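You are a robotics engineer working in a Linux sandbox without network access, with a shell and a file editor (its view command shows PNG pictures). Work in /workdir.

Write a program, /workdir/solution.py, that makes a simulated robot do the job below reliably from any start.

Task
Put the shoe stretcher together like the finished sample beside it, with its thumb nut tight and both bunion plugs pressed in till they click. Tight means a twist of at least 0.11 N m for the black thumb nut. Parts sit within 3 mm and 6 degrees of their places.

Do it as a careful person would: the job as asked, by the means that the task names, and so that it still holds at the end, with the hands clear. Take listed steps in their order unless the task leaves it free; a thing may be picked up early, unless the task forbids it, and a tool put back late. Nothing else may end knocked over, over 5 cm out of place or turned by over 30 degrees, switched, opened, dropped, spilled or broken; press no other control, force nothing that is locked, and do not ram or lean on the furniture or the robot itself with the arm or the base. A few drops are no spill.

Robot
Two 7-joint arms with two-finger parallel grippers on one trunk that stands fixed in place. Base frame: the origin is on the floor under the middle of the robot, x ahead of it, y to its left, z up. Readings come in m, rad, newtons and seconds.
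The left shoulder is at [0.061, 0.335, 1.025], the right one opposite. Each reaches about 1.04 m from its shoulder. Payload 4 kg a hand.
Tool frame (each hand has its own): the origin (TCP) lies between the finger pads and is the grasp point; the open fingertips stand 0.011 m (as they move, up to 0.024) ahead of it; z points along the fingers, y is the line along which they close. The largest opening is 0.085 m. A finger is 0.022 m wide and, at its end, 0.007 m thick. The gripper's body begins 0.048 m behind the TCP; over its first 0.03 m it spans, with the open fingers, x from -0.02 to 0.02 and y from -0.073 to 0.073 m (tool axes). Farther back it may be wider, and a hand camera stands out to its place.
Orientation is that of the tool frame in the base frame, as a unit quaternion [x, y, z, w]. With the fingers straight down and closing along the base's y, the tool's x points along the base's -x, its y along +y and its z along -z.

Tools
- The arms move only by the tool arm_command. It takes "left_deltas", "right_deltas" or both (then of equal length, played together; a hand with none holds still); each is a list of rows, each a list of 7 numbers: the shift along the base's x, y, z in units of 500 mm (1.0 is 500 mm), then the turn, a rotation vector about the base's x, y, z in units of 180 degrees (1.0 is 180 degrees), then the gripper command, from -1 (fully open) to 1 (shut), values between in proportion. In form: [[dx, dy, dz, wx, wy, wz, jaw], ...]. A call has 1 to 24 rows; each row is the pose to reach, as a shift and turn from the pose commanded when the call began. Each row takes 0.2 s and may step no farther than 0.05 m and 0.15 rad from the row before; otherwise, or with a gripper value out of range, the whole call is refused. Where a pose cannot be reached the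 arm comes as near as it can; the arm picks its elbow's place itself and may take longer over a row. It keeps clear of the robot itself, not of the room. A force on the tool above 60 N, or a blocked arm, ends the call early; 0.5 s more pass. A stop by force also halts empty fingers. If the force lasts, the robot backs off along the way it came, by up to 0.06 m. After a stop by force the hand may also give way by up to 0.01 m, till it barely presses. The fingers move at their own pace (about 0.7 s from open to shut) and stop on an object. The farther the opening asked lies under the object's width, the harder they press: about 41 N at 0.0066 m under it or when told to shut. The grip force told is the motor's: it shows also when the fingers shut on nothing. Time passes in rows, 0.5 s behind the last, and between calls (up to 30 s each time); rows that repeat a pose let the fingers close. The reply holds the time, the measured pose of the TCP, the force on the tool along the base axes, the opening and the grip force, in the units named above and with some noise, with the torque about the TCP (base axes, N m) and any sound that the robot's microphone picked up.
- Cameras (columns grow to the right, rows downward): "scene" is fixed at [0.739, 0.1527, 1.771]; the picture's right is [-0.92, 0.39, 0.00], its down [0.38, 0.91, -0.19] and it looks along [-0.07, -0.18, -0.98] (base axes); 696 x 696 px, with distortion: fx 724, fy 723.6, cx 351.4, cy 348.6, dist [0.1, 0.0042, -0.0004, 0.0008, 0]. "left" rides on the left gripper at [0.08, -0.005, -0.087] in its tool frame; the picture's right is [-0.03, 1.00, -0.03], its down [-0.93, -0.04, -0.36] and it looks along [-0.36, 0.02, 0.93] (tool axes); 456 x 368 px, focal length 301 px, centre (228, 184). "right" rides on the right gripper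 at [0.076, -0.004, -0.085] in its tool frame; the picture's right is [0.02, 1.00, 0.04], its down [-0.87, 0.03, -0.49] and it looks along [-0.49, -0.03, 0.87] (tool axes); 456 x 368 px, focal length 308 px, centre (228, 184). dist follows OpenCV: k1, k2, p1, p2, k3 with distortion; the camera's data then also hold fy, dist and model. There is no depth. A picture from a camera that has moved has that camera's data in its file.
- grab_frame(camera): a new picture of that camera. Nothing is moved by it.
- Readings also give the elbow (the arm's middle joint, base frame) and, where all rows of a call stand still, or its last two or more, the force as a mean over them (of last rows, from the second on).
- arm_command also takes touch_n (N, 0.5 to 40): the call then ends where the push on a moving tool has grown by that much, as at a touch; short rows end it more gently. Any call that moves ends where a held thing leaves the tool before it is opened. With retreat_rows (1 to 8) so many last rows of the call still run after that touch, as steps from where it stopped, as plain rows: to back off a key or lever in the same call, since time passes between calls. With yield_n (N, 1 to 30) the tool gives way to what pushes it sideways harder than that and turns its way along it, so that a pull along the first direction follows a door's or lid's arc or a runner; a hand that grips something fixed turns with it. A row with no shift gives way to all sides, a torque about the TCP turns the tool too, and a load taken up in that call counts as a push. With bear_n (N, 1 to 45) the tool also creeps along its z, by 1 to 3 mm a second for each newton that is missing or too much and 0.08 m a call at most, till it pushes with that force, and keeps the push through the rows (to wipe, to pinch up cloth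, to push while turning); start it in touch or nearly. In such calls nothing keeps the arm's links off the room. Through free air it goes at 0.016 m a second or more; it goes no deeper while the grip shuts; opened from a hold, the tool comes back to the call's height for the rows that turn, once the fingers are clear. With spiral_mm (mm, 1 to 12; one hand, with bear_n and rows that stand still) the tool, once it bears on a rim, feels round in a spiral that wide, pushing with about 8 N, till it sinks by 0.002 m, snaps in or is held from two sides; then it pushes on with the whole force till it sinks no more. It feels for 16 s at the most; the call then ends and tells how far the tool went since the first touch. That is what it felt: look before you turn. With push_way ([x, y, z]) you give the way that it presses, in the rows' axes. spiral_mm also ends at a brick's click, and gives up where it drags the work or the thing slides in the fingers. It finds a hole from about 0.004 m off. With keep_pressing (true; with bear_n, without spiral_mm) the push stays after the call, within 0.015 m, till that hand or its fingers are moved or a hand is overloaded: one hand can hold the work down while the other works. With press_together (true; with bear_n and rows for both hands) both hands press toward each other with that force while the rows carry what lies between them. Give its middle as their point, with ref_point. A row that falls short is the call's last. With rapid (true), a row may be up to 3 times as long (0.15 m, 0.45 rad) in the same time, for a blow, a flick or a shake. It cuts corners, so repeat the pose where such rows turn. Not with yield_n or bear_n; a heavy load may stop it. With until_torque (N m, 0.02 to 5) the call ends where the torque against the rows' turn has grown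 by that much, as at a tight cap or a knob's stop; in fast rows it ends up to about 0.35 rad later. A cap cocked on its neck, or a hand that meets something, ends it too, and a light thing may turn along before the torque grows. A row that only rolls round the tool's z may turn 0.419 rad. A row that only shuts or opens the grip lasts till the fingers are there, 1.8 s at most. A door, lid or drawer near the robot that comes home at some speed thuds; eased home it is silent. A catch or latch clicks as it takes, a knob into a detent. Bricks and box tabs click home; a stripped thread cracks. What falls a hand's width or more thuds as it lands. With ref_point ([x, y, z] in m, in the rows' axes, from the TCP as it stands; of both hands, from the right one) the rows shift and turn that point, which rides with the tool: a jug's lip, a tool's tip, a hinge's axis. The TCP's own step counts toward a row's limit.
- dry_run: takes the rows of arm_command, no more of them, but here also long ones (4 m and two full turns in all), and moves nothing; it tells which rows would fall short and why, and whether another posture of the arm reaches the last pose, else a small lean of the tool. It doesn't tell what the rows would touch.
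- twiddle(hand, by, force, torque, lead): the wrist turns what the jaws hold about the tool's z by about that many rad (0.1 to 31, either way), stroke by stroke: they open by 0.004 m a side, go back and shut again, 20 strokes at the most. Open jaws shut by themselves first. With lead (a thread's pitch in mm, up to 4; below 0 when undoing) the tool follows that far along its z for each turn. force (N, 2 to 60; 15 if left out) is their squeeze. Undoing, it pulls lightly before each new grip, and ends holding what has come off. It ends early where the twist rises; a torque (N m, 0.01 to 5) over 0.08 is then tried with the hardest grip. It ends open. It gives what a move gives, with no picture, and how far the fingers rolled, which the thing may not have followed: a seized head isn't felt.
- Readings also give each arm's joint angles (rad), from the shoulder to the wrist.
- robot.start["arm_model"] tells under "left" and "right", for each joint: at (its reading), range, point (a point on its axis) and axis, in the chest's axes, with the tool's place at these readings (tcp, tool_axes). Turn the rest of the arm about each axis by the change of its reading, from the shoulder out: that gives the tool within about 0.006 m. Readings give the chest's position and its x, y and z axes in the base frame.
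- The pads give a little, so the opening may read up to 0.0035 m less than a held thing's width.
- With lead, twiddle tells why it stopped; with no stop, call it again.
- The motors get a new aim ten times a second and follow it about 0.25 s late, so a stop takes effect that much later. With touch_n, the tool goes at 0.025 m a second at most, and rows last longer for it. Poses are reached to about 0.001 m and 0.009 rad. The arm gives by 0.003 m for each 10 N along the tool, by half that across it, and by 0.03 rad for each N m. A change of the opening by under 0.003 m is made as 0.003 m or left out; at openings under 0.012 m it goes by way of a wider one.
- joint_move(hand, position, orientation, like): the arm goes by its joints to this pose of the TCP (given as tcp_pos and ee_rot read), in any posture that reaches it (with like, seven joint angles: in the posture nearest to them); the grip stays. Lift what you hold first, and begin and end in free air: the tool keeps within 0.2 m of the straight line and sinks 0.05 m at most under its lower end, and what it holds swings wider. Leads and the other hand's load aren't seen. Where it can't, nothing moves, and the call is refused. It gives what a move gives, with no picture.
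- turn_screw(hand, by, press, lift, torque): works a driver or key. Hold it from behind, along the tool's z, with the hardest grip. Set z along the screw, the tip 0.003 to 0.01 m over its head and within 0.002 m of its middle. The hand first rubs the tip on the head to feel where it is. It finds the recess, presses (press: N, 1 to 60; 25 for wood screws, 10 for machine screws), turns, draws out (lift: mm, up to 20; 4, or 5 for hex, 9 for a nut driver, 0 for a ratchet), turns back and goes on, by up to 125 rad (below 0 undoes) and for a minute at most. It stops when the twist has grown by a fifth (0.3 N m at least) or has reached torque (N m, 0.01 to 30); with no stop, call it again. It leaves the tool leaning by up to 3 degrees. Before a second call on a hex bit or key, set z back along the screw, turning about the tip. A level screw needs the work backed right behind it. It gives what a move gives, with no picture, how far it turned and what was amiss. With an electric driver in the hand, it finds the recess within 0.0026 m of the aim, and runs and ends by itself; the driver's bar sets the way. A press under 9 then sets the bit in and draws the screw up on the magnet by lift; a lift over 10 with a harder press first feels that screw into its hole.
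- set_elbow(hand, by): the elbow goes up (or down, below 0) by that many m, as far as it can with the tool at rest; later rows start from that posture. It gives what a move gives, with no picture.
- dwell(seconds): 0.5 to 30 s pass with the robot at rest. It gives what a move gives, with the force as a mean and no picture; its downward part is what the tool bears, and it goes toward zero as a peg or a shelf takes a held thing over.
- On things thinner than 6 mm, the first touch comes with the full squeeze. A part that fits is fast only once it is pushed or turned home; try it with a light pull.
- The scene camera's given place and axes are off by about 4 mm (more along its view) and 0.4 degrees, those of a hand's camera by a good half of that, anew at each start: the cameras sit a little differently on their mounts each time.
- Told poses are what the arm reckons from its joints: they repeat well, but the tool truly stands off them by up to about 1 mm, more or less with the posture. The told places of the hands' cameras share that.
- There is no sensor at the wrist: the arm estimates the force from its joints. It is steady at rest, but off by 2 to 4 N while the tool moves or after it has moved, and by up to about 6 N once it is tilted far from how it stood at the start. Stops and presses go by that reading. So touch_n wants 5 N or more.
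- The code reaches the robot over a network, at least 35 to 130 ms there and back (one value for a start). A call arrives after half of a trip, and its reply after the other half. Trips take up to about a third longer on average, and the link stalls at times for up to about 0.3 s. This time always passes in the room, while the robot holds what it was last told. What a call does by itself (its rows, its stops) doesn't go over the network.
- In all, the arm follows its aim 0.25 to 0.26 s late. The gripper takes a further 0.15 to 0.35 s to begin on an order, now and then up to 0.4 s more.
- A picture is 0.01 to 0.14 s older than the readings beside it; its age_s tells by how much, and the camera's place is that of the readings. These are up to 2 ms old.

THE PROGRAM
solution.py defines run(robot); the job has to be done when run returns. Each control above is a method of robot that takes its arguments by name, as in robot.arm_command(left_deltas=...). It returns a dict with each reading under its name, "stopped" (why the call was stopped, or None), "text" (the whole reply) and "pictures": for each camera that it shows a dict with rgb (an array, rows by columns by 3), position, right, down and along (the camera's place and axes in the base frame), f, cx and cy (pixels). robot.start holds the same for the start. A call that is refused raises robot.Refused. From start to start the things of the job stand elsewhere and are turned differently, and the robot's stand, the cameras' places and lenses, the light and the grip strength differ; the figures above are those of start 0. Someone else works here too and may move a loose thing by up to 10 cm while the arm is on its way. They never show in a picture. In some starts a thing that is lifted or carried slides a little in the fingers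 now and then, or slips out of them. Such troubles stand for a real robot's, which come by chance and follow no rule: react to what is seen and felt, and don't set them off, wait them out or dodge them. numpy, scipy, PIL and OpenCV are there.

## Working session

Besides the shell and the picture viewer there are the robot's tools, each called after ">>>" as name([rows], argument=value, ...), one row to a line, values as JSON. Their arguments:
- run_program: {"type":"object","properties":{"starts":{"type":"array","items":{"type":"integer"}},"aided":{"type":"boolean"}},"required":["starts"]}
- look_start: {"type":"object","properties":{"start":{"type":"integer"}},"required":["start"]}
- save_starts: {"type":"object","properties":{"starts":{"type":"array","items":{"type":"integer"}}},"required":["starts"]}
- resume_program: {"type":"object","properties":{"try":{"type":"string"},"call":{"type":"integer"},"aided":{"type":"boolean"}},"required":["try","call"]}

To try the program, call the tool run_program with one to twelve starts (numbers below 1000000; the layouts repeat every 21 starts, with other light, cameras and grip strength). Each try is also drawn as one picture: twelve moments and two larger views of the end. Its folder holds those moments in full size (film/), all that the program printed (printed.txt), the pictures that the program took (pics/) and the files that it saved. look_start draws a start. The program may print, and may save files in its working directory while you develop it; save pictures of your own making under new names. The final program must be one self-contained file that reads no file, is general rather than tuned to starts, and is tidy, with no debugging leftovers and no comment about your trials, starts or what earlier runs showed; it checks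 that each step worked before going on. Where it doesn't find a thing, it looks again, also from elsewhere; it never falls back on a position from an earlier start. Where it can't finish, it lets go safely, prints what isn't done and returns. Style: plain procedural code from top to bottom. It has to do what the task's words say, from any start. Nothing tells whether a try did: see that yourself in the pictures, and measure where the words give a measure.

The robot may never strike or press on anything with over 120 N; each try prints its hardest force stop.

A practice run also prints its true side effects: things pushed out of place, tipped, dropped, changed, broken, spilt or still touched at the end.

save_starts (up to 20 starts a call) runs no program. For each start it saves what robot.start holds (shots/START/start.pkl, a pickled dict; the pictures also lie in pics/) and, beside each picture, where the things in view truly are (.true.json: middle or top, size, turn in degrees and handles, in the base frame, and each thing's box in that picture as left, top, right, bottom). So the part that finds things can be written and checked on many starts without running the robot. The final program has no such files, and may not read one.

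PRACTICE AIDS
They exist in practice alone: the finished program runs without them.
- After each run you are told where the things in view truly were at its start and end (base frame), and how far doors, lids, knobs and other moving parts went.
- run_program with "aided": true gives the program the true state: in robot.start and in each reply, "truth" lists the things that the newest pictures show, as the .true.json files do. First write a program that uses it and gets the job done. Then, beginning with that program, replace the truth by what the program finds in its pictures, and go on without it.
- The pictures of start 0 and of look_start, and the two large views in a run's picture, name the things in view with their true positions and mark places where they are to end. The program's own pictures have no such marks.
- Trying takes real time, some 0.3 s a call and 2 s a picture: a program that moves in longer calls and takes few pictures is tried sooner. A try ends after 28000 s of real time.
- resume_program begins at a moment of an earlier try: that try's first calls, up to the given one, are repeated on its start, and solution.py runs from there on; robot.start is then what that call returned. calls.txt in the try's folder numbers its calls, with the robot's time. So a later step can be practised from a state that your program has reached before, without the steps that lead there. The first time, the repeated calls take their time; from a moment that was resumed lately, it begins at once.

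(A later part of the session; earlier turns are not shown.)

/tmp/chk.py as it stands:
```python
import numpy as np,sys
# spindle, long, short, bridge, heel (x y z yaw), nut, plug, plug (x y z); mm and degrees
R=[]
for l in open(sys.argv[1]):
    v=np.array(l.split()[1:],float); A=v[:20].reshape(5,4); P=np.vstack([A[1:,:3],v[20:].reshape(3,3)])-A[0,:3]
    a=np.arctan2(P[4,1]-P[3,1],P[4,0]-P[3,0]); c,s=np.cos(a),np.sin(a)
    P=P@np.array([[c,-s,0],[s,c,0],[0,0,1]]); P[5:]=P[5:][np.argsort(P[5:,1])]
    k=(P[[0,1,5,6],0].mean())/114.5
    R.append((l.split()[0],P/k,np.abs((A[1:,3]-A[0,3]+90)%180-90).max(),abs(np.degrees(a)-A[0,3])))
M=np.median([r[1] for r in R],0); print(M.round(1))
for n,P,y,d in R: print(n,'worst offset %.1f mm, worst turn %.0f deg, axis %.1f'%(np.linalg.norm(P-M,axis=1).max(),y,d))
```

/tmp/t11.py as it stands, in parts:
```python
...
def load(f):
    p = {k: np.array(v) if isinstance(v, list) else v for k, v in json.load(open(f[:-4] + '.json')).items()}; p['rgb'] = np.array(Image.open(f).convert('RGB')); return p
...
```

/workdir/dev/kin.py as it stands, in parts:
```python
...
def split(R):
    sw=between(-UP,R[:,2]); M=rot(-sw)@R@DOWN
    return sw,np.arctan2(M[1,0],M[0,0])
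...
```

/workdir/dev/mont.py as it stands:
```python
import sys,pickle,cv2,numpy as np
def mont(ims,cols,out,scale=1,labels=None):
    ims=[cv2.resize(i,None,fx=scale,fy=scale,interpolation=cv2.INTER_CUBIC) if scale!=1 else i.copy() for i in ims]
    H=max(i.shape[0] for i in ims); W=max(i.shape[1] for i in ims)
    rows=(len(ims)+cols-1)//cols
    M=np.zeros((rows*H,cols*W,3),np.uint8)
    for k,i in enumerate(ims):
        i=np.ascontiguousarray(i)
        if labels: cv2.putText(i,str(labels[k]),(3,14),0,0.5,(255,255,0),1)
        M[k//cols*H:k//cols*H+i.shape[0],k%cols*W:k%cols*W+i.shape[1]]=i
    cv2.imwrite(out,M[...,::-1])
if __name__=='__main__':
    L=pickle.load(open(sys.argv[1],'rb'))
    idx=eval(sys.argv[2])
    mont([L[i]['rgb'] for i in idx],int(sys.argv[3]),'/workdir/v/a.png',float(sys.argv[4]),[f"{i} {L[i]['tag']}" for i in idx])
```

View /workdir/v/a.png

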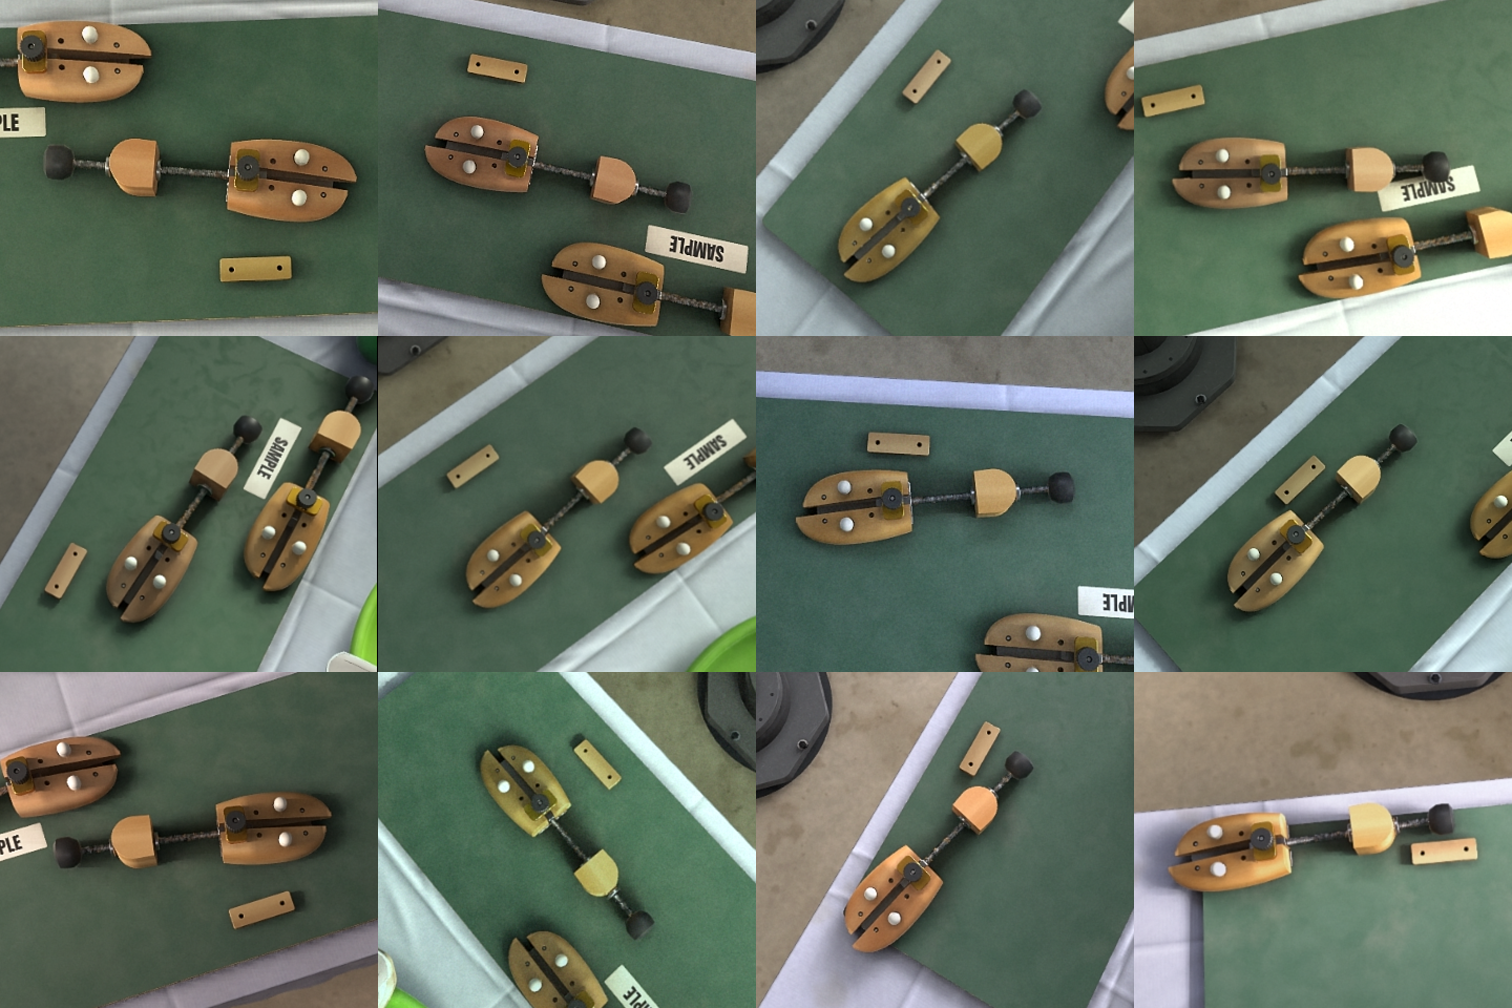

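>>> run_program(starts=[820013,820014,820015,820016,820017,820018,820019,820020,820021,820022,820023,820024])

```text
start 820013: the program ran to its end; ended at 1205 s after 675 calls; force stops 0; side effects: none; picture: runs/071_start820013/film.png
truly, at the start (base frame, m): stretcher spindle middle [0.723, -0.017, 0.753], turned -95.0 degrees; long toe block middle [0.767, -0.287, 0.741], turned 76.0 degrees; short toe block middle [0.657, -0.277, 0.741], turned -75.0 degrees; brass bridge plate middle [0.606, 0.139, 0.726], turned -7.0 degrees; heel block middle [0.69, 0.201, 0.746], turned 144.0 degrees; black thumb nut middle [0.54, -0.023, 0.723], turned -165.0 degrees; white bunion plug middle [0.601, -0.04, 0.734], turned 51.0 degrees; white bunion plug middle [0.565, -0.179, 0.729], turned 171.0 degrees; stretcher work board middle [0.716, 0.014, 0.72], turned -91.0 degrees
truly, at the end (base frame, m): stretcher spindle middle [0.726, -0.02, 0.753], turned -94.0 degrees; long toe block middle [0.741, -0.133, 0.745], turned -94.0 degrees; short toe block middle [0.694, -0.125, 0.745], turned -95.0 degrees; brass bridge plate middle [0.721, -0.082, 0.769], turned -95.0 degrees; heel block middle [0.731, 0.042, 0.746], turned -94.0 degrees; black thumb nut middle [0.721, -0.081, 0.78], turned 63.0 degrees; white bunion plug middle [0.695, -0.136, 0.755], turned 14.0 degrees; white bunion plug middle [0.739, -0.139, 0.756], turned -165.0 degrees
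truly, parts that move: white left trainer tongue turns from 0 (shut) to 150 (open) degrees: 142.9 at the start, 142.9 to 142.9 on the way, 142.9 at the end
The long toe block is in its place.
The short toe block is in its place.
The heel block is in its place.
The bridge plate is in its place.
The thumb nut is in its place.
The thumb nut stands a twist of 0.33 N m.
The first plug has clicked home.
The second plug has clicked home.
The heel block is in its place.
The shoe stretcher is put together.

start 820014: the program ran to its end; ended at 1435 s after 782 calls; force stops 0; side effects: none; picture: runs/071_start820014/film.png
truly, at the start (base frame, m): stretcher spindle middle [0.75, -0.1, 0.754], turned -73.0 degrees; long toe block middle [0.788, -0.344, 0.742], turned 75.0 degrees; short toe block middle [0.696, -0.31, 0.742], turned -96.0 degrees; brass bridge plate middle [0.625, 0.088, 0.727], turned -170.0 degrees; heel block middle [0.548, 0.046, 0.736], turned 164.0 degrees; black thumb nut middle [0.621, 0.025, 0.729], turned -2.0 degrees; white bunion plug middle [0.588, -0.058, 0.73], turned 44.0 degrees; white bunion plug middle [0.604, -0.113, 0.73], turned 19.0 degrees; stretcher work board middle [0.74, -0.052, 0.722], turned -90.0 degrees; finished sample stretcher middle [0.858, 0.134, 0.755], turned -90.0 degrees
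truly, at the end (base frame, m): stretcher spindle middle [0.697, -0.055, 0.754], turned -91.0 degrees; long toe block middle [0.719, -0.164, 0.746], turned -91.0 degrees; short toe block middle [0.672, -0.159, 0.746], turned -91.0 degrees; brass bridge plate middle [0.696, -0.115, 0.769], turned 89.0 degrees; heel block middle [0.697, 0.005, 0.747], turned -91.0 degrees; black thumb nut middle [0.696, -0.115, 0.78], turned -118.0 degrees; white bunion plug middle [0.717, -0.171, 0.756], turned -52.0 degrees; white bunion plug middle [0.674, -0.17, 0.756], turned -56.0 degrees
truly, parts that move: white left trainer tongue turns from 0 (shut) to 150 (open) degrees: 143.5 at the start, 143.5 to 143.5 on the way, 143.5 at the end
The long toe block is in its place.
The short toe block is in its place.
The heel block is in its place.
The bridge plate is in its place.
The thumb nut is in its place.
The thumb nut stands a twist of 0.25 N m.
The first plug has clicked home.
The second plug has clicked home.
The heel block is in its place.
The shoe stretcher is put together.

start 820015: the program ran to its end; ended at 1394 s after 726 calls; force stops 0; side effects: none; picture: runs/071_start820015/film.png
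truly, at the start (base frame, m): stretcher spindle middle [0.697, -0.071, 0.754], turned -100.0 degrees; long toe block middle [0.596, -0.347, 0.742], turned 91.0 degrees; short toe block middle [0.707, -0.338, 0.742], turned -107.0 degrees; brass bridge plate middle [0.587, 0.072, 0.727], turned 173.0 degrees; heel block middle [0.595, 0.165, 0.747], turned 100.0 degrees; black thumb nut middle [0.536, 0.042, 0.729], turned -32.0 degrees; white bunion plug middle [0.571, -0.075, 0.73], turned -60.0 degrees; white bunion plug middle [0.496, -0.199, 0.719], turned 106.0 degrees; stretcher work board middle [0.686, -0.066, 0.722], turned -95.0 degrees
truly, at the end (base frame, m): stretcher spindle middle [0.697, -0.072, 0.754], turned -100.0 degrees; long toe block middle [0.702, -0.185, 0.746], turned -100.0 degrees; short toe block middle [0.656, -0.172, 0.746], turned -100.0 degrees; brass bridge plate middle [0.686, -0.132, 0.77], turned 81.0 degrees; heel block middle [0.707, -0.012, 0.747], turned -100.0 degrees; black thumb nut middle [0.687, -0.132, 0.781], turned 54.0 degrees; white bunion plug middle [0.699, -0.192, 0.757], turned -167.0 degrees; white bunion plug middle [0.656, -0.184, 0.756], turned -113.0 degrees
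truly, parts that move: white left trainer tongue turns from 0 (shut) to 150 (open) degrees: 146.7 at the start, 146.7 to 146.7 on the way, 146.7 at the end
The long toe block is in its place.
The short toe block is in its place.
The heel block is in its place.
The bridge plate is in its place.
The thumb nut is in its place.
The thumb nut stands a twist of 0.22 N m.
The first plug has clicked home.
The second plug has clicked home.
The heel block is in its place.
The shoe stretcher is put together.

start 820016: the program ran to its end; ended at 1521 s after 810 calls; force stops 0; side effects: none; picture: runs/071_start820016/film.png
truly, at the start (base frame, m): stretcher spindle middle [0.686, 0.087, 0.768], turned -69.0 degrees; long toe block middle [0.637, -0.16, 0.756], turned 33.0 degrees; short toe block middle [0.755, -0.165, 0.756], turned -166.0 degrees; brass bridge plate middle [0.551, 0.247, 0.74], turned -21.0 degrees; heel block middle [0.68, 0.433, 0.761], turned -138.0 degrees; black thumb nut middle [0.532, 0.172, 0.743], turned -61.0 degrees; white bunion plug middle [0.548, 0.029, 0.744], turned -36.0 degrees; white bunion plug middle [0.534, -0.036, 0.744], turned 12.0 degrees; stretcher work board middle [0.686, 0.127, 0.735], turned -88.0 degrees; finished sample stretcher middle [0.801, 0.326, 0.769], turned -88.0 degrees
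truly, at the end (base frame, m): stretcher spindle middle [0.637, 0.001, 0.768], turned -97.0 degrees; long toe block middle [0.647, -0.115, 0.76], turned -97.0 degrees; short toe block middle [0.599, -0.105, 0.76], turned -97.0 degrees; brass bridge plate middle [0.629, -0.061, 0.785], turned 82.0 degrees; heel block middle [0.645, 0.063, 0.761], turned -98.0 degrees; black thumb nut middle [0.629, -0.062, 0.796], turned 87.0 degrees; white bunion plug middle [0.6, -0.116, 0.771], turned -117.0 degrees; white bunion plug middle [0.644, -0.122, 0.771], turned -154.0 degrees
truly, parts that move: white left trainer tongue turns from 0 (shut) to 150 (open) degrees: 133.8 at the start, 133.8 to 133.8 on the way, 133.8 at the end
The long toe block is in its place.
The short toe block is in its place.
The heel block is in its place.
The bridge plate is in its place.
The thumb nut is in its place.
The thumb nut stands a twist of 0.35 N m.
The first plug has clicked home.
The second plug has clicked home.
The heel block is in its place.
The shoe stretcher is put together.

start 820017: the program ran to its end; ended at 1311 s after 733 calls; force stops 0; side effects: none; picture: runs/071_start820017/film.png
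truly, at the start (base frame, m): stretcher spindle middle [0.731, -0.046, 0.761], turned -97.0 degrees; long toe block middle [0.752, -0.35, 0.748], turned 42.0 degrees; short toe block middle [0.624, -0.3, 0.748], turned -69.0 degrees; brass bridge plate middle [0.62, 0.111, 0.732], turned 12.0 degrees; heel block middle [0.688, 0.219, 0.753], turned -180.0 degrees; black thumb nut middle [0.635, -0.073, 0.734], turned -48.0 degrees; white bunion plug middle [0.532, -0.074, 0.724], turned 78.0 degrees; white bunion plug middle [0.546, -0.183, 0.735], turned 41.0 degrees; stretcher work board middle [0.721, -0.043, 0.727], turned -93.0 degrees; finished sample stretcher middle [0.856, 0.148, 0.762], turned -93.0 degrees
truly, at the end (base frame, m): stretcher spindle middle [0.732, -0.045, 0.761], turned -96.0 degrees; long toe block middle [0.745, -0.162, 0.752], turned -96.0 degrees; short toe block middle [0.695, -0.152, 0.752], turned -96.0 degrees; brass bridge plate middle [0.726, -0.108, 0.777], turned -96.0 degrees; heel block middle [0.738, 0.018, 0.753], turned -96.0 degrees; black thumb nut middle [0.725, -0.108, 0.788], turned 7.0 degrees; white bunion plug middle [0.696, -0.164, 0.763], turned -107.0 degrees; white bunion plug middle [0.741, -0.169, 0.763], turned -148.0 degrees
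truly, parts that move: white left trainer tongue turns from 0 (shut) to 150 (open) degrees: 110.9 at the start, 110.9 to 110.9 on the way, 110.9 at the end
long toe block: the long toe block has been moved
The long toe block is in its place.
The short toe block is in its place.
The heel block is in its place.
The bridge plate is in its place.
The thumb nut is in its place.
The thumb nut stands a twist of 0.29 N m.
The first plug has clicked home.
The second plug has clicked home.
The heel block is in its place.
The shoe stretcher is put together.

start 820018: the program ran to its end; ended at 1597 s after 836 calls; force stops 0; side effects: none; picture: runs/071_start820018/film.png
truly, at the start (base frame, m): stretcher spindle middle [0.699, 0.021, 0.754], turned -85.0 degrees; long toe block middle [0.654, -0.255, 0.742], turned -165.0 degrees; short toe block middle [0.777, -0.234, 0.742], turned -63.0 degrees; brass bridge plate middle [0.563, 0.169, 0.727], turned 177.0 degrees; heel block middle [0.525, 0.111, 0.747], turned 122.0 degrees; black thumb nut middle [0.542, -0.032, 0.729], turned 46.0 degrees; white bunion plug middle [0.609, -0.02, 0.73], turned 35.0 degrees; white bunion plug middle [0.508, -0.071, 0.719], turned 17.0 degrees; stretcher work board middle [0.687, 0.022, 0.722], turned -86.0 degrees; finished sample stretcher middle [0.795, 0.221, 0.756], turned -86.0 degrees
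truly, at the end (base frame, m): stretcher spindle middle [0.676, -0.086, 0.754], turned -92.0 degrees; long toe block middle [0.695, -0.199, 0.746], turned -92.0 degrees; short toe block middle [0.647, -0.193, 0.746], turned -92.0 degrees; brass bridge plate middle [0.673, -0.148, 0.77], turned 87.0 degrees; heel block middle [0.679, -0.025, 0.747], turned -92.0 degrees; black thumb nut middle [0.673, -0.148, 0.781], turned -163.0 degrees; white bunion plug middle [0.693, -0.206, 0.757], turned -95.0 degrees; white bunion plug middle [0.649, -0.204, 0.757], turned 55.0 degrees
truly, parts that move: white left trainer tongue turns from 0 (shut) to 150 (open) degrees: 130.7 at the start, 130.7 to 130.7 on the way, 130.7 at the end
The long toe block is in its place.
The short toe block is in its place.
The heel block is in its place.
The bridge plate is in its place.
The thumb nut is in its place.
The thumb nut stands a twist of 0.33 N m.
The first plug has clicked home.
second plug: the second plug is not where it seemed to be
The second plug has clicked home.
The heel block is in its place.
The shoe stretcher is put together.

start 820019: the program ran to its end; ended at 1507 s after 833 calls; force stops 0; side effects: none; picture: runs/071_start820019/film.png
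truly, at the start (base frame, m): stretcher spindle middle [0.713, -0.03, 0.769], turned -78.0 degrees; long toe block middle [0.742, -0.344, 0.757], turned -155.0 degrees; short toe block middle [0.608, -0.314, 0.757], turned 105.0 degrees; brass bridge plate middle [0.604, 0.127, 0.74], turned -161.0 degrees; heel block middle [0.719, 0.192, 0.762], turned 166.0 degrees; black thumb nut middle [0.541, -0.008, 0.743], turned 149.0 degrees; white bunion plug middle [0.617, -0.065, 0.744], turned 135.0 degrees; white bunion plug middle [0.533, -0.216, 0.744], turned -28.0 degrees; stretcher work board middle [0.71, -0.036, 0.735], turned -94.0 degrees; finished sample stretcher middle [0.849, 0.154, 0.77], turned -94.0 degrees
truly, at the end (base frame, m): stretcher spindle middle [0.677, -0.092, 0.769], turned -87.0 degrees; long toe block middle [0.707, -0.208, 0.761], turned -88.0 degrees; short toe block middle [0.657, -0.205, 0.761], turned -88.0 degrees; brass bridge plate middle [0.679, -0.157, 0.786], turned 93.0 degrees; heel block middle [0.674, -0.028, 0.762], turned -88.0 degrees; black thumb nut middle [0.68, -0.157, 0.797], turned -79.0 degrees; white bunion plug middle [0.705, -0.215, 0.772], turned -116.0 degrees; white bunion plug middle [0.659, -0.216, 0.772], turned -142.0 degrees
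truly, parts that move: white left trainer tongue turns from 0 (shut) to 150 (open) degrees: 132.3 at the start, 132.3 to 132.3 on the way, 132.3 at the end
The long toe block is in its place.
short toe block: the short toe block has slipped out of the right hand
The short toe block is in its place.
The heel block is in its place.
The bridge plate is in its place.
The thumb nut is in its place.
The thumb nut stands a twist of 0.33 N m.
The first plug has clicked home.
The second plug has clicked home.
The heel block is in its place.
The shoe stretcher is put together.

start 820020: the program ran to its end; ended at 1437 s after 756 calls; force stops 0; side effects: none; picture: runs/071_start820020/film.png
truly, at the start (base frame, m): stretcher spindle middle [0.668, -0.046, 0.76], turned -93.0 degrees; long toe block middle [0.581, -0.292, 0.748], turned -104.0 degrees; short toe block middle [0.696, -0.297, 0.748], turned 85.0 degrees; brass bridge plate middle [0.537, 0.145, 0.732], turned -30.0 degrees; heel block middle [0.629, 0.269, 0.752], turned -27.0 degrees; black thumb nut middle [0.593, 0.015, 0.734], turned -89.0 degrees; white bunion plug middle [0.473, -0.056, 0.724], turned 55.0 degrees; white bunion plug middle [0.488, -0.17, 0.735], turned -169.0 degrees; stretcher work board middle [0.66, -0.003, 0.727], turned -94.0 degrees; finished sample stretcher middle [0.793, 0.181, 0.761], turned -94.0 degrees
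truly, at the end (base frame, m): stretcher spindle middle [0.668, -0.042, 0.76], turned -93.0 degrees; long toe block middle [0.687, -0.155, 0.751], turned -93.0 degrees; short toe block middle [0.639, -0.148, 0.751], turned -93.0 degrees; brass bridge plate middle [0.665, -0.104, 0.776], turned -93.0 degrees; heel block middle [0.671, 0.019, 0.752], turned -93.0 degrees; black thumb nut middle [0.665, -0.103, 0.787], turned 86.0 degrees; white bunion plug middle [0.641, -0.16, 0.762], turned 180.0 degrees; white bunion plug middle [0.684, -0.162, 0.763], turned 173.0 degrees
truly, parts that move: white left trainer tongue turns from 0 (shut) to 150 (open) degrees: 136.9 at the start, 136.9 to 136.9 on the way, 136.9 at the end
The long toe block is in its place.
The short toe block is in its place.
The heel block is in its place.
The bridge plate is in its place.
The thumb nut is in its place.
The thumb nut stands a twist of 0.28 N m.
The first plug has clicked home.
The second plug has clicked home.
The heel block is in its place.
The shoe stretcher is put together.

start 820021: the program ran to its end; ended at 1363 s after 753 calls; force stops 0; side effects: none; picture: runs/071_start820021/film.png
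truly, at the start (base frame, m): stretcher spindle middle [0.684, 0.067, 0.764], turned -98.0 degrees; long toe block middle [0.652, -0.172, 0.752], turned 91.0 degrees; short toe block middle [0.751, -0.179, 0.752], turned 45.0 degrees; brass bridge plate middle [0.57, 0.198, 0.737], turned 179.0 degrees; heel block middle [0.586, 0.401, 0.757], turned 94.0 degrees; black thumb nut middle [0.529, 0.113, 0.739], turned -75.0 degrees; white bunion plug middle [0.6, 0.044, 0.74], turned -79.0 degrees; white bunion plug middle [0.552, -0.019, 0.74], turned 139.0 degrees; stretcher work board middle [0.693, 0.083, 0.732], turned -86.0 degrees; finished sample stretcher middle [0.798, 0.28, 0.765], turned -86.0 degrees
truly, at the end (base frame, m): stretcher spindle middle [0.682, 0.067, 0.764], turned -99.0 degrees; long toe block middle [0.688, -0.046, 0.756], turned -99.0 degrees; short toe block middle [0.642, -0.034, 0.756], turned -99.0 degrees; brass bridge plate middle [0.672, 0.006, 0.78], turned -99.0 degrees; heel block middle [0.691, 0.125, 0.757], turned -99.0 degrees; black thumb nut middle [0.672, 0.006, 0.791], turned 165.0 degrees; white bunion plug middle [0.642, -0.046, 0.766], turned 162.0 degrees; white bunion plug middle [0.685, -0.052, 0.767], turned -47.0 degrees
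truly, parts that move: white left trainer tongue turns from 0 (shut) to 150 (open) degrees: 108.6 at the start, 108.6 to 108.6 on the way, 108.6 at the end
The long toe block is in its place.
The short toe block is in its place.
The heel block is in its place.
bridge plate: the bridge plate has been moved
The bridge plate is in its place.
The thumb nut is in its place.
The thumb nut stands a twist of 0.30 N m.
The first plug has clicked home.
The second plug has clicked home.
The heel block is in its place.
The shoe stretcher is put together.

start 820022: the program ran to its end; ended at 1416 s after 729 calls; force stops 0; side effects: none; picture: runs/071_start820022/film.png
truly, at the start (base frame, m): stretcher spindle middle [0.678, 0.003, 0.756], turned -92.0 degrees; long toe block middle [0.76, -0.278, 0.744], turned -53.0 degrees; short toe block middle [0.648, -0.242, 0.744], turned 134.0 degrees; brass bridge plate middle [0.552, 0.156, 0.728], turned 168.0 degrees; heel block middle [0.594, 0.046, 0.749], turned -16.0 degrees; black thumb nut middle [0.518, -0.001, 0.73], turned 4.0 degrees; white bunion plug middle [0.547, -0.076, 0.731], turned 90.0 degrees; white bunion plug middle [0.552, -0.113, 0.731], turned -96.0 degrees; stretcher work board middle [0.684, 0.021, 0.723], turned -86.0 degrees
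truly, at the end (base frame, m): stretcher spindle middle [0.679, 0.002, 0.756], turned -92.0 degrees; long toe block middle [0.7, -0.112, 0.748], turned -92.0 degrees; short toe block middle [0.651, -0.105, 0.748], turned -92.0 degrees; brass bridge plate middle [0.676, -0.061, 0.772], turned 89.0 degrees; heel block middle [0.681, 0.064, 0.749], turned -92.0 degrees; black thumb nut middle [0.677, -0.061, 0.783], turned 155.0 degrees; white bunion plug middle [0.697, -0.119, 0.759], turned -163.0 degrees; white bunion plug middle [0.653, -0.117, 0.758], turned 136.0 degrees; green brush pot middle [0.732, 0.51, 0.756], turned 64.0 degrees
truly, parts that move: white left trainer tongue turns from 0 (shut) to 150 (open) degrees: 108.6 at the start, 108.6 to 108.6 on the way, 108.6 at the end
The long toe block is in its place.
The short toe block is in its place.
The heel block is in its place.
The bridge plate is in its place.
The thumb nut is in its place.
The thumb nut stands a twist of 0.25 N m.
The first plug has clicked home.
The second plug has clicked home.
The heel block is in its place.
The shoe stretcher is put together.

start 820023: the program ran to its end; ended at 1582 s after 886 calls; force stops 0; side effects: none; picture: runs/071_start820023/film.png
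truly, at the start (base frame, m): stretcher spindle middle [0.672, 0.044, 0.772], turned -96.0 degrees; long toe block middle [0.684, -0.265, 0.761], turned 148.0 degrees; short toe block middle [0.569, -0.243, 0.761], turned 45.0 degrees; brass bridge plate middle [0.586, 0.136, 0.745], turned -36.0 degrees; heel block middle [0.672, 0.295, 0.765], turned 164.0 degrees; black thumb nut middle [0.516, 0.027, 0.748], turned 94.0 degrees; white bunion plug middle [0.522, -0.132, 0.749], turned 72.0 degrees; white bunion plug middle [0.635, -0.162, 0.749], turned -73.0 degrees; stretcher work board middle [0.67, 0.014, 0.74], turned -94.0 degrees
truly, at the end (base frame, m): stretcher spindle middle [0.673, 0.045, 0.772], turned -96.0 degrees; long toe block middle [0.685, -0.067, 0.765], turned -96.0 degrees; short toe block middle [0.638, -0.057, 0.765], turned -97.0 degrees; brass bridge plate middle [0.666, -0.015, 0.788], turned -96.0 degrees; heel block middle [0.679, 0.105, 0.765], turned -96.0 degrees; black thumb nut middle [0.666, -0.015, 0.799], turned -95.0 degrees; white bunion plug middle [0.639, -0.069, 0.775], turned -114.0 degrees; white bunion plug middle [0.682, -0.073, 0.775], turned -151.0 degrees
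truly, parts that move: white left trainer tongue turns from 0 (shut) to 150 (open) degrees: 130.6 at the start, 130.6 to 130.6 on the way, 130.6 at the end
long toe block: the long toe block has slipped out of the right hand
long toe block: the long toe block has slipped out of the right hand
The long toe block is in its place.
The short toe block is in its place.
The heel block is in its place.
The bridge plate is in its place.
The thumb nut is in its place.
The thumb nut stands a twist of 0.41 N m.
The first plug has clicked home.
second plug: the second plug has slipped out of the right hand
The second plug has clicked home.
The heel block is in its place.
The shoe stretcher is put together.

start 820024: the program ran to its end; ended at 1521 s after 829 calls; force stops 0; side effects: none; picture: runs/071_start820024/film.png
truly, at the start (base frame, m): stretcher spindle middle [0.689, 0.086, 0.762], turned -75.0 degrees; long toe block middle [0.651, -0.169, 0.751], turned -13.0 degrees; short toe block middle [0.772, -0.161, 0.751], turned 71.0 degrees; brass bridge plate middle [0.558, 0.209, 0.735], turned -155.0 degrees; heel block middle [0.619, 0.294, 0.755], turned 11.0 degrees; black thumb nut middle [0.515, 0.165, 0.738], turned -144.0 degrees; white bunion plug middle [0.499, 0.064, 0.727], turned 30.0 degrees; white bunion plug middle [0.611, -0.033, 0.739], turned -145.0 degrees; stretcher work board middle [0.673, 0.113, 0.73], turned -84.0 degrees; finished sample stretcher middle [0.771, 0.311, 0.763], turned -84.0 degrees
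truly, at the end (base frame, m): stretcher spindle middle [0.665, -0.052, 0.762], turned -94.0 degrees; long toe block middle [0.68, -0.163, 0.754], turned -94.0 degrees; short toe block middle [0.633, -0.155, 0.754], turned -94.0 degrees; brass bridge plate middle [0.66, -0.112, 0.778], turned 86.0 degrees; heel block middle [0.67, 0.007, 0.755], turned -95.0 degrees; black thumb nut middle [0.66, -0.113, 0.789], turned -37.0 degrees; white bunion plug middle [0.635, -0.166, 0.764], turned -107.0 degrees; white bunion plug middle [0.677, -0.169, 0.765], turned -163.0 degrees
truly, parts that move: white left trainer tongue turns from 0 (shut) to 150 (open) degrees: 143.5 at the start, 143.5 to 143.5 on the way, 143.5 at the end
The long toe block is in its place.
The short toe block is in its place.
The heel block is in its place.
The bridge plate is in its place.
The thumb nut is in its place.
The thumb nut stands a twist of 0.45 N m.
The first plug has clicked home.
The second plug has clicked home.
The heel block is in its place.
The shoe stretcher is put together.
```

```bash
cd /workdir && cat >> /tmp/ends.txt <<'E'
820013 726 -20 753 -94 741 -133 745 -94 694 -125 745 -95 721 -82 769 -95 731 42 746 -94 721 -81 780 695 -136 755 739 -139 756
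820014 697 -55 754 -91 719 -164 746 -91 672 -159 746 -91 696 -115 769 89 697 5 747 -91 696 -115 780 717 -171 756 674 -170 756
820015 697 -72 754 -100 702 -185 746 -100 656 -172 746 -100 686 -132 770 81 707 -12 747 -100 687 -132 781 699 -192 757 656 -184 756
820016 637 1 768 -97 647 -115 760 -97 599 -105 760 -97 629 -61 785 82 645 63 761 -98 629 -62 796 600 -116 771 644 -122 771
820017 732 -45 761 -96 745 -162 752 -96 695 -152 752 -96 726 -108 777 -96 738 18 753 -96 725 -108 788 696 -164 763 741 -169 763
820018 676 -86 754 -92 695 -199 746 -92 647 -193 746 -92 673 -148 770 87 679 -25 747 -92 673 -148 781 693 -206 757 649 -204 757
820019 677 -92 769 -87 707 -208 761 -88 657 -205 761 -88 679 -157 786 93 674 -28 762 -88 680 -157 797 705 -215 772 659 -216 772
820020 668 -42 760 -93 687 -155 751 -93 639 -148 751 -93 665 -104 776 -93 671 19 752 -93 665 -103 787 641 -160 762 684 -162 763
820021 682 67 764 -99 688 -46 756 -99 642 -34 756 -99 672 6 780 -99 691 125 757 -99 672 6 791 642 -46 766 685 -52 767
820022 679 2 756 -92 700 -112 748 -92 651 -105 748 -92 676 -61 772 89 681 64 749 -92 677 -61 783 697 -119 759 653 -117 758
820023 673 45 772 -96 685 -67 765 -96 638 -57 765 -97 666 -15 788 -96 679 105 765 -96 666 -15 799 639 -69 775 682 -73 775
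820024 665 -52 762 -94 680 -163 754 -94 633 -155 754 -94 660 -112 778 86 670 7 755 -95 660 -113 789 635 -166 764 677 -169 765
E
python3 /tmp/chk.py /tmp/ends.txt | tail -12
md5sum solution.py runs/070_start820001/solution.py runs/071_start820024/solution.py
echo slips: $(grep -l "slipped\|slid in" runs/07[01]_*/printed.txt | wc -l); cat runs/07[01]_*/printed.txt | grep ": the" | sed 's/.*: the //; s/^\(long toe block\|short toe block\|heel block\|bridge plate\|thumb nut\|first plug\|second plug\) //' | sort | uniq -c
grep -n "open(\|pickle\|truth\|imwrite\|import os" solution.py
python3 - <<'E'
import sys,glob,json; sys.path[:0]=['/workdir/dev']
from mont import mont
from PIL import Image; import numpy as np
ims=[]
for r in sorted(glob.glob('/workdir/runs/071_*')):
    f=sorted(glob.glob(r+'/pics/*.png'),key=lambda f:int(f.split('/')[-1].split('_')[0]))
    s=[x for x in f if 'scene' in x][-1]; c=json.load(open(s[:-4]+'.json'))
    row=[l.split() for l in open('/tmp/ends.txt') if l.startswith(r[-6:])][0]
    d=np.array(row[1:4],float)/1000-c['position']; z=d@c['along']; u=int(c['cx']+c['f']*(d@c['right'])/z); v=int(c['cy']+c['f']*(d@c['down'])/z)
    ims.append(np.array(Image.open(s).convert('RGB').crop((u-180,v-160,u+180,v+160))))
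mont(ims,4,'/workdir/v/a.png',1.05)
E
```

```text
820013 worst offset 1.2 mm, worst turn 1 deg, axis 0.6
820014 worst offset 1.0 mm, worst turn 0 deg, axis 0.5
820015 worst offset 1.0 mm, worst turn 1 deg, axis 0.5
820016 worst offset 0.8 mm, worst turn 1 deg, axis 0.3
820017 worst offset 1.3 mm, worst turn 0 deg, axis 0.1
820018 worst offset 1.1 mm, worst turn 1 deg, axis 0.8
820019 worst offset 1.1 mm, worst turn 1 deg, axis 0.3
820020 worst offset 1.2 mm, worst turn 0 deg, axis 0.2
820021 worst offset 2.0 mm, worst turn 0 deg, axis 0.1
820022 worst offset 1.2 mm, worst turn 1 deg, axis 0.2
820023 worst offset 0.9 mm, worst turn 1 deg, axis 0.2
820024 worst offset 1.3 mm, worst turn 1 deg, axis 0.8
6fa020dc10004d1a194328f10519610e  solution.py
6fa020dc10004d1a194328f10519610e  runs/070_start820001/solution.py
6fa020dc10004d1a194328f10519610e  runs/071_start820024/solution.py
slips: 6
      5 has been moved
      2 has slid in the fingers
      3 has slipped out of the left hand
     10 has slipped out of the right hand
      1 is not on the spindle
      4 is not where it seemed to be
      1 right arm fell short
      1 spindle has been moved
```

View /workdir/v/a.png

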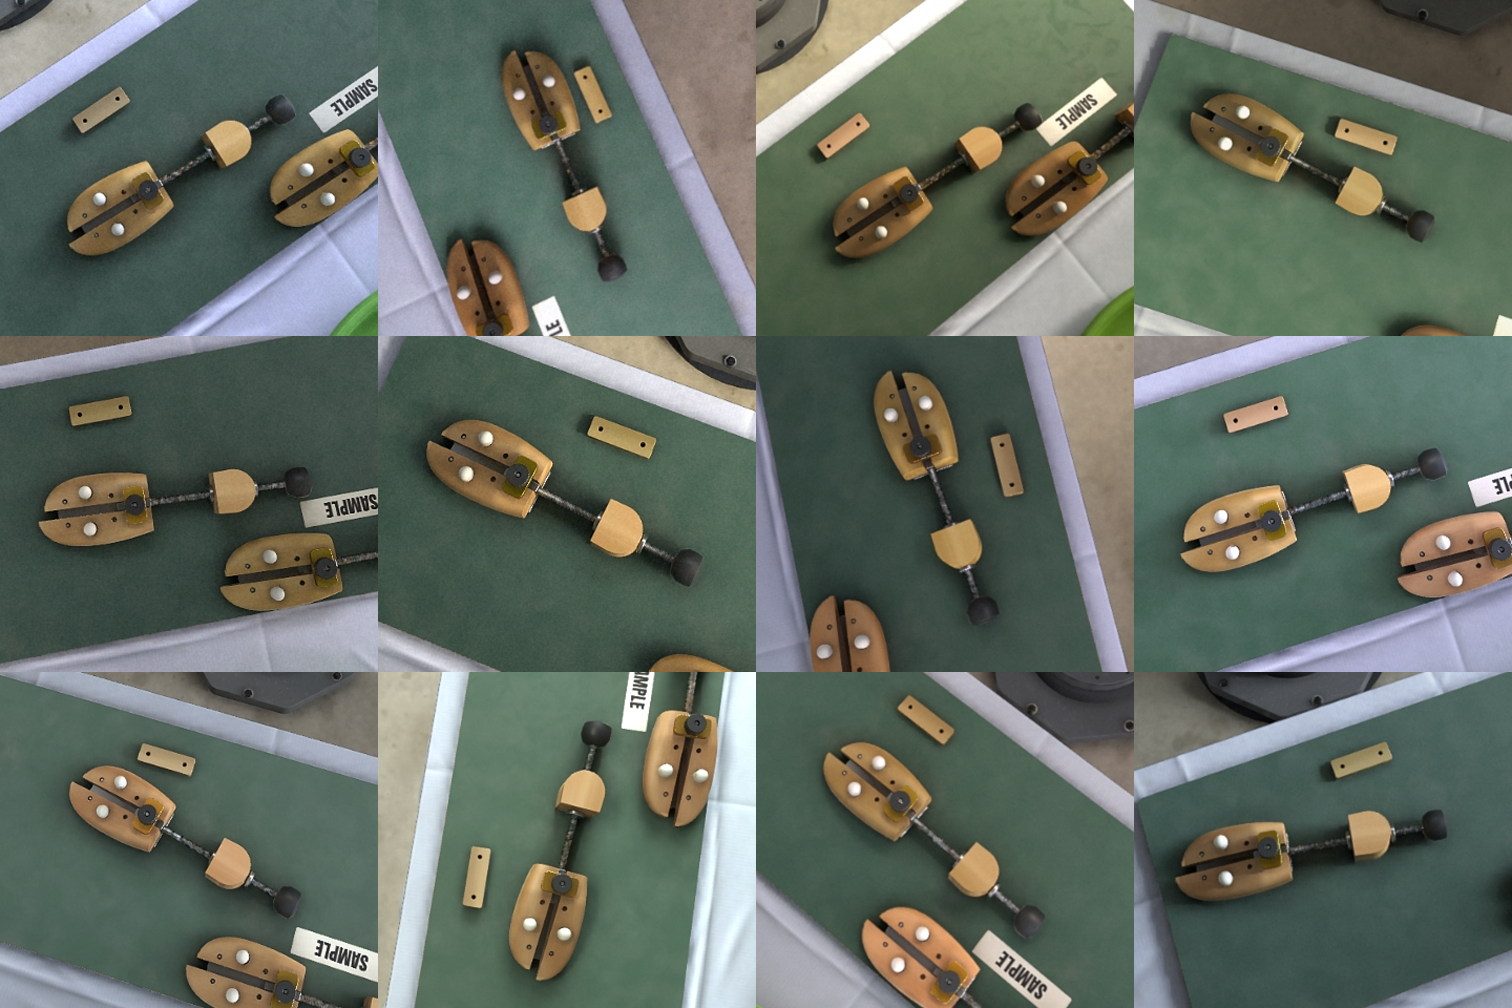

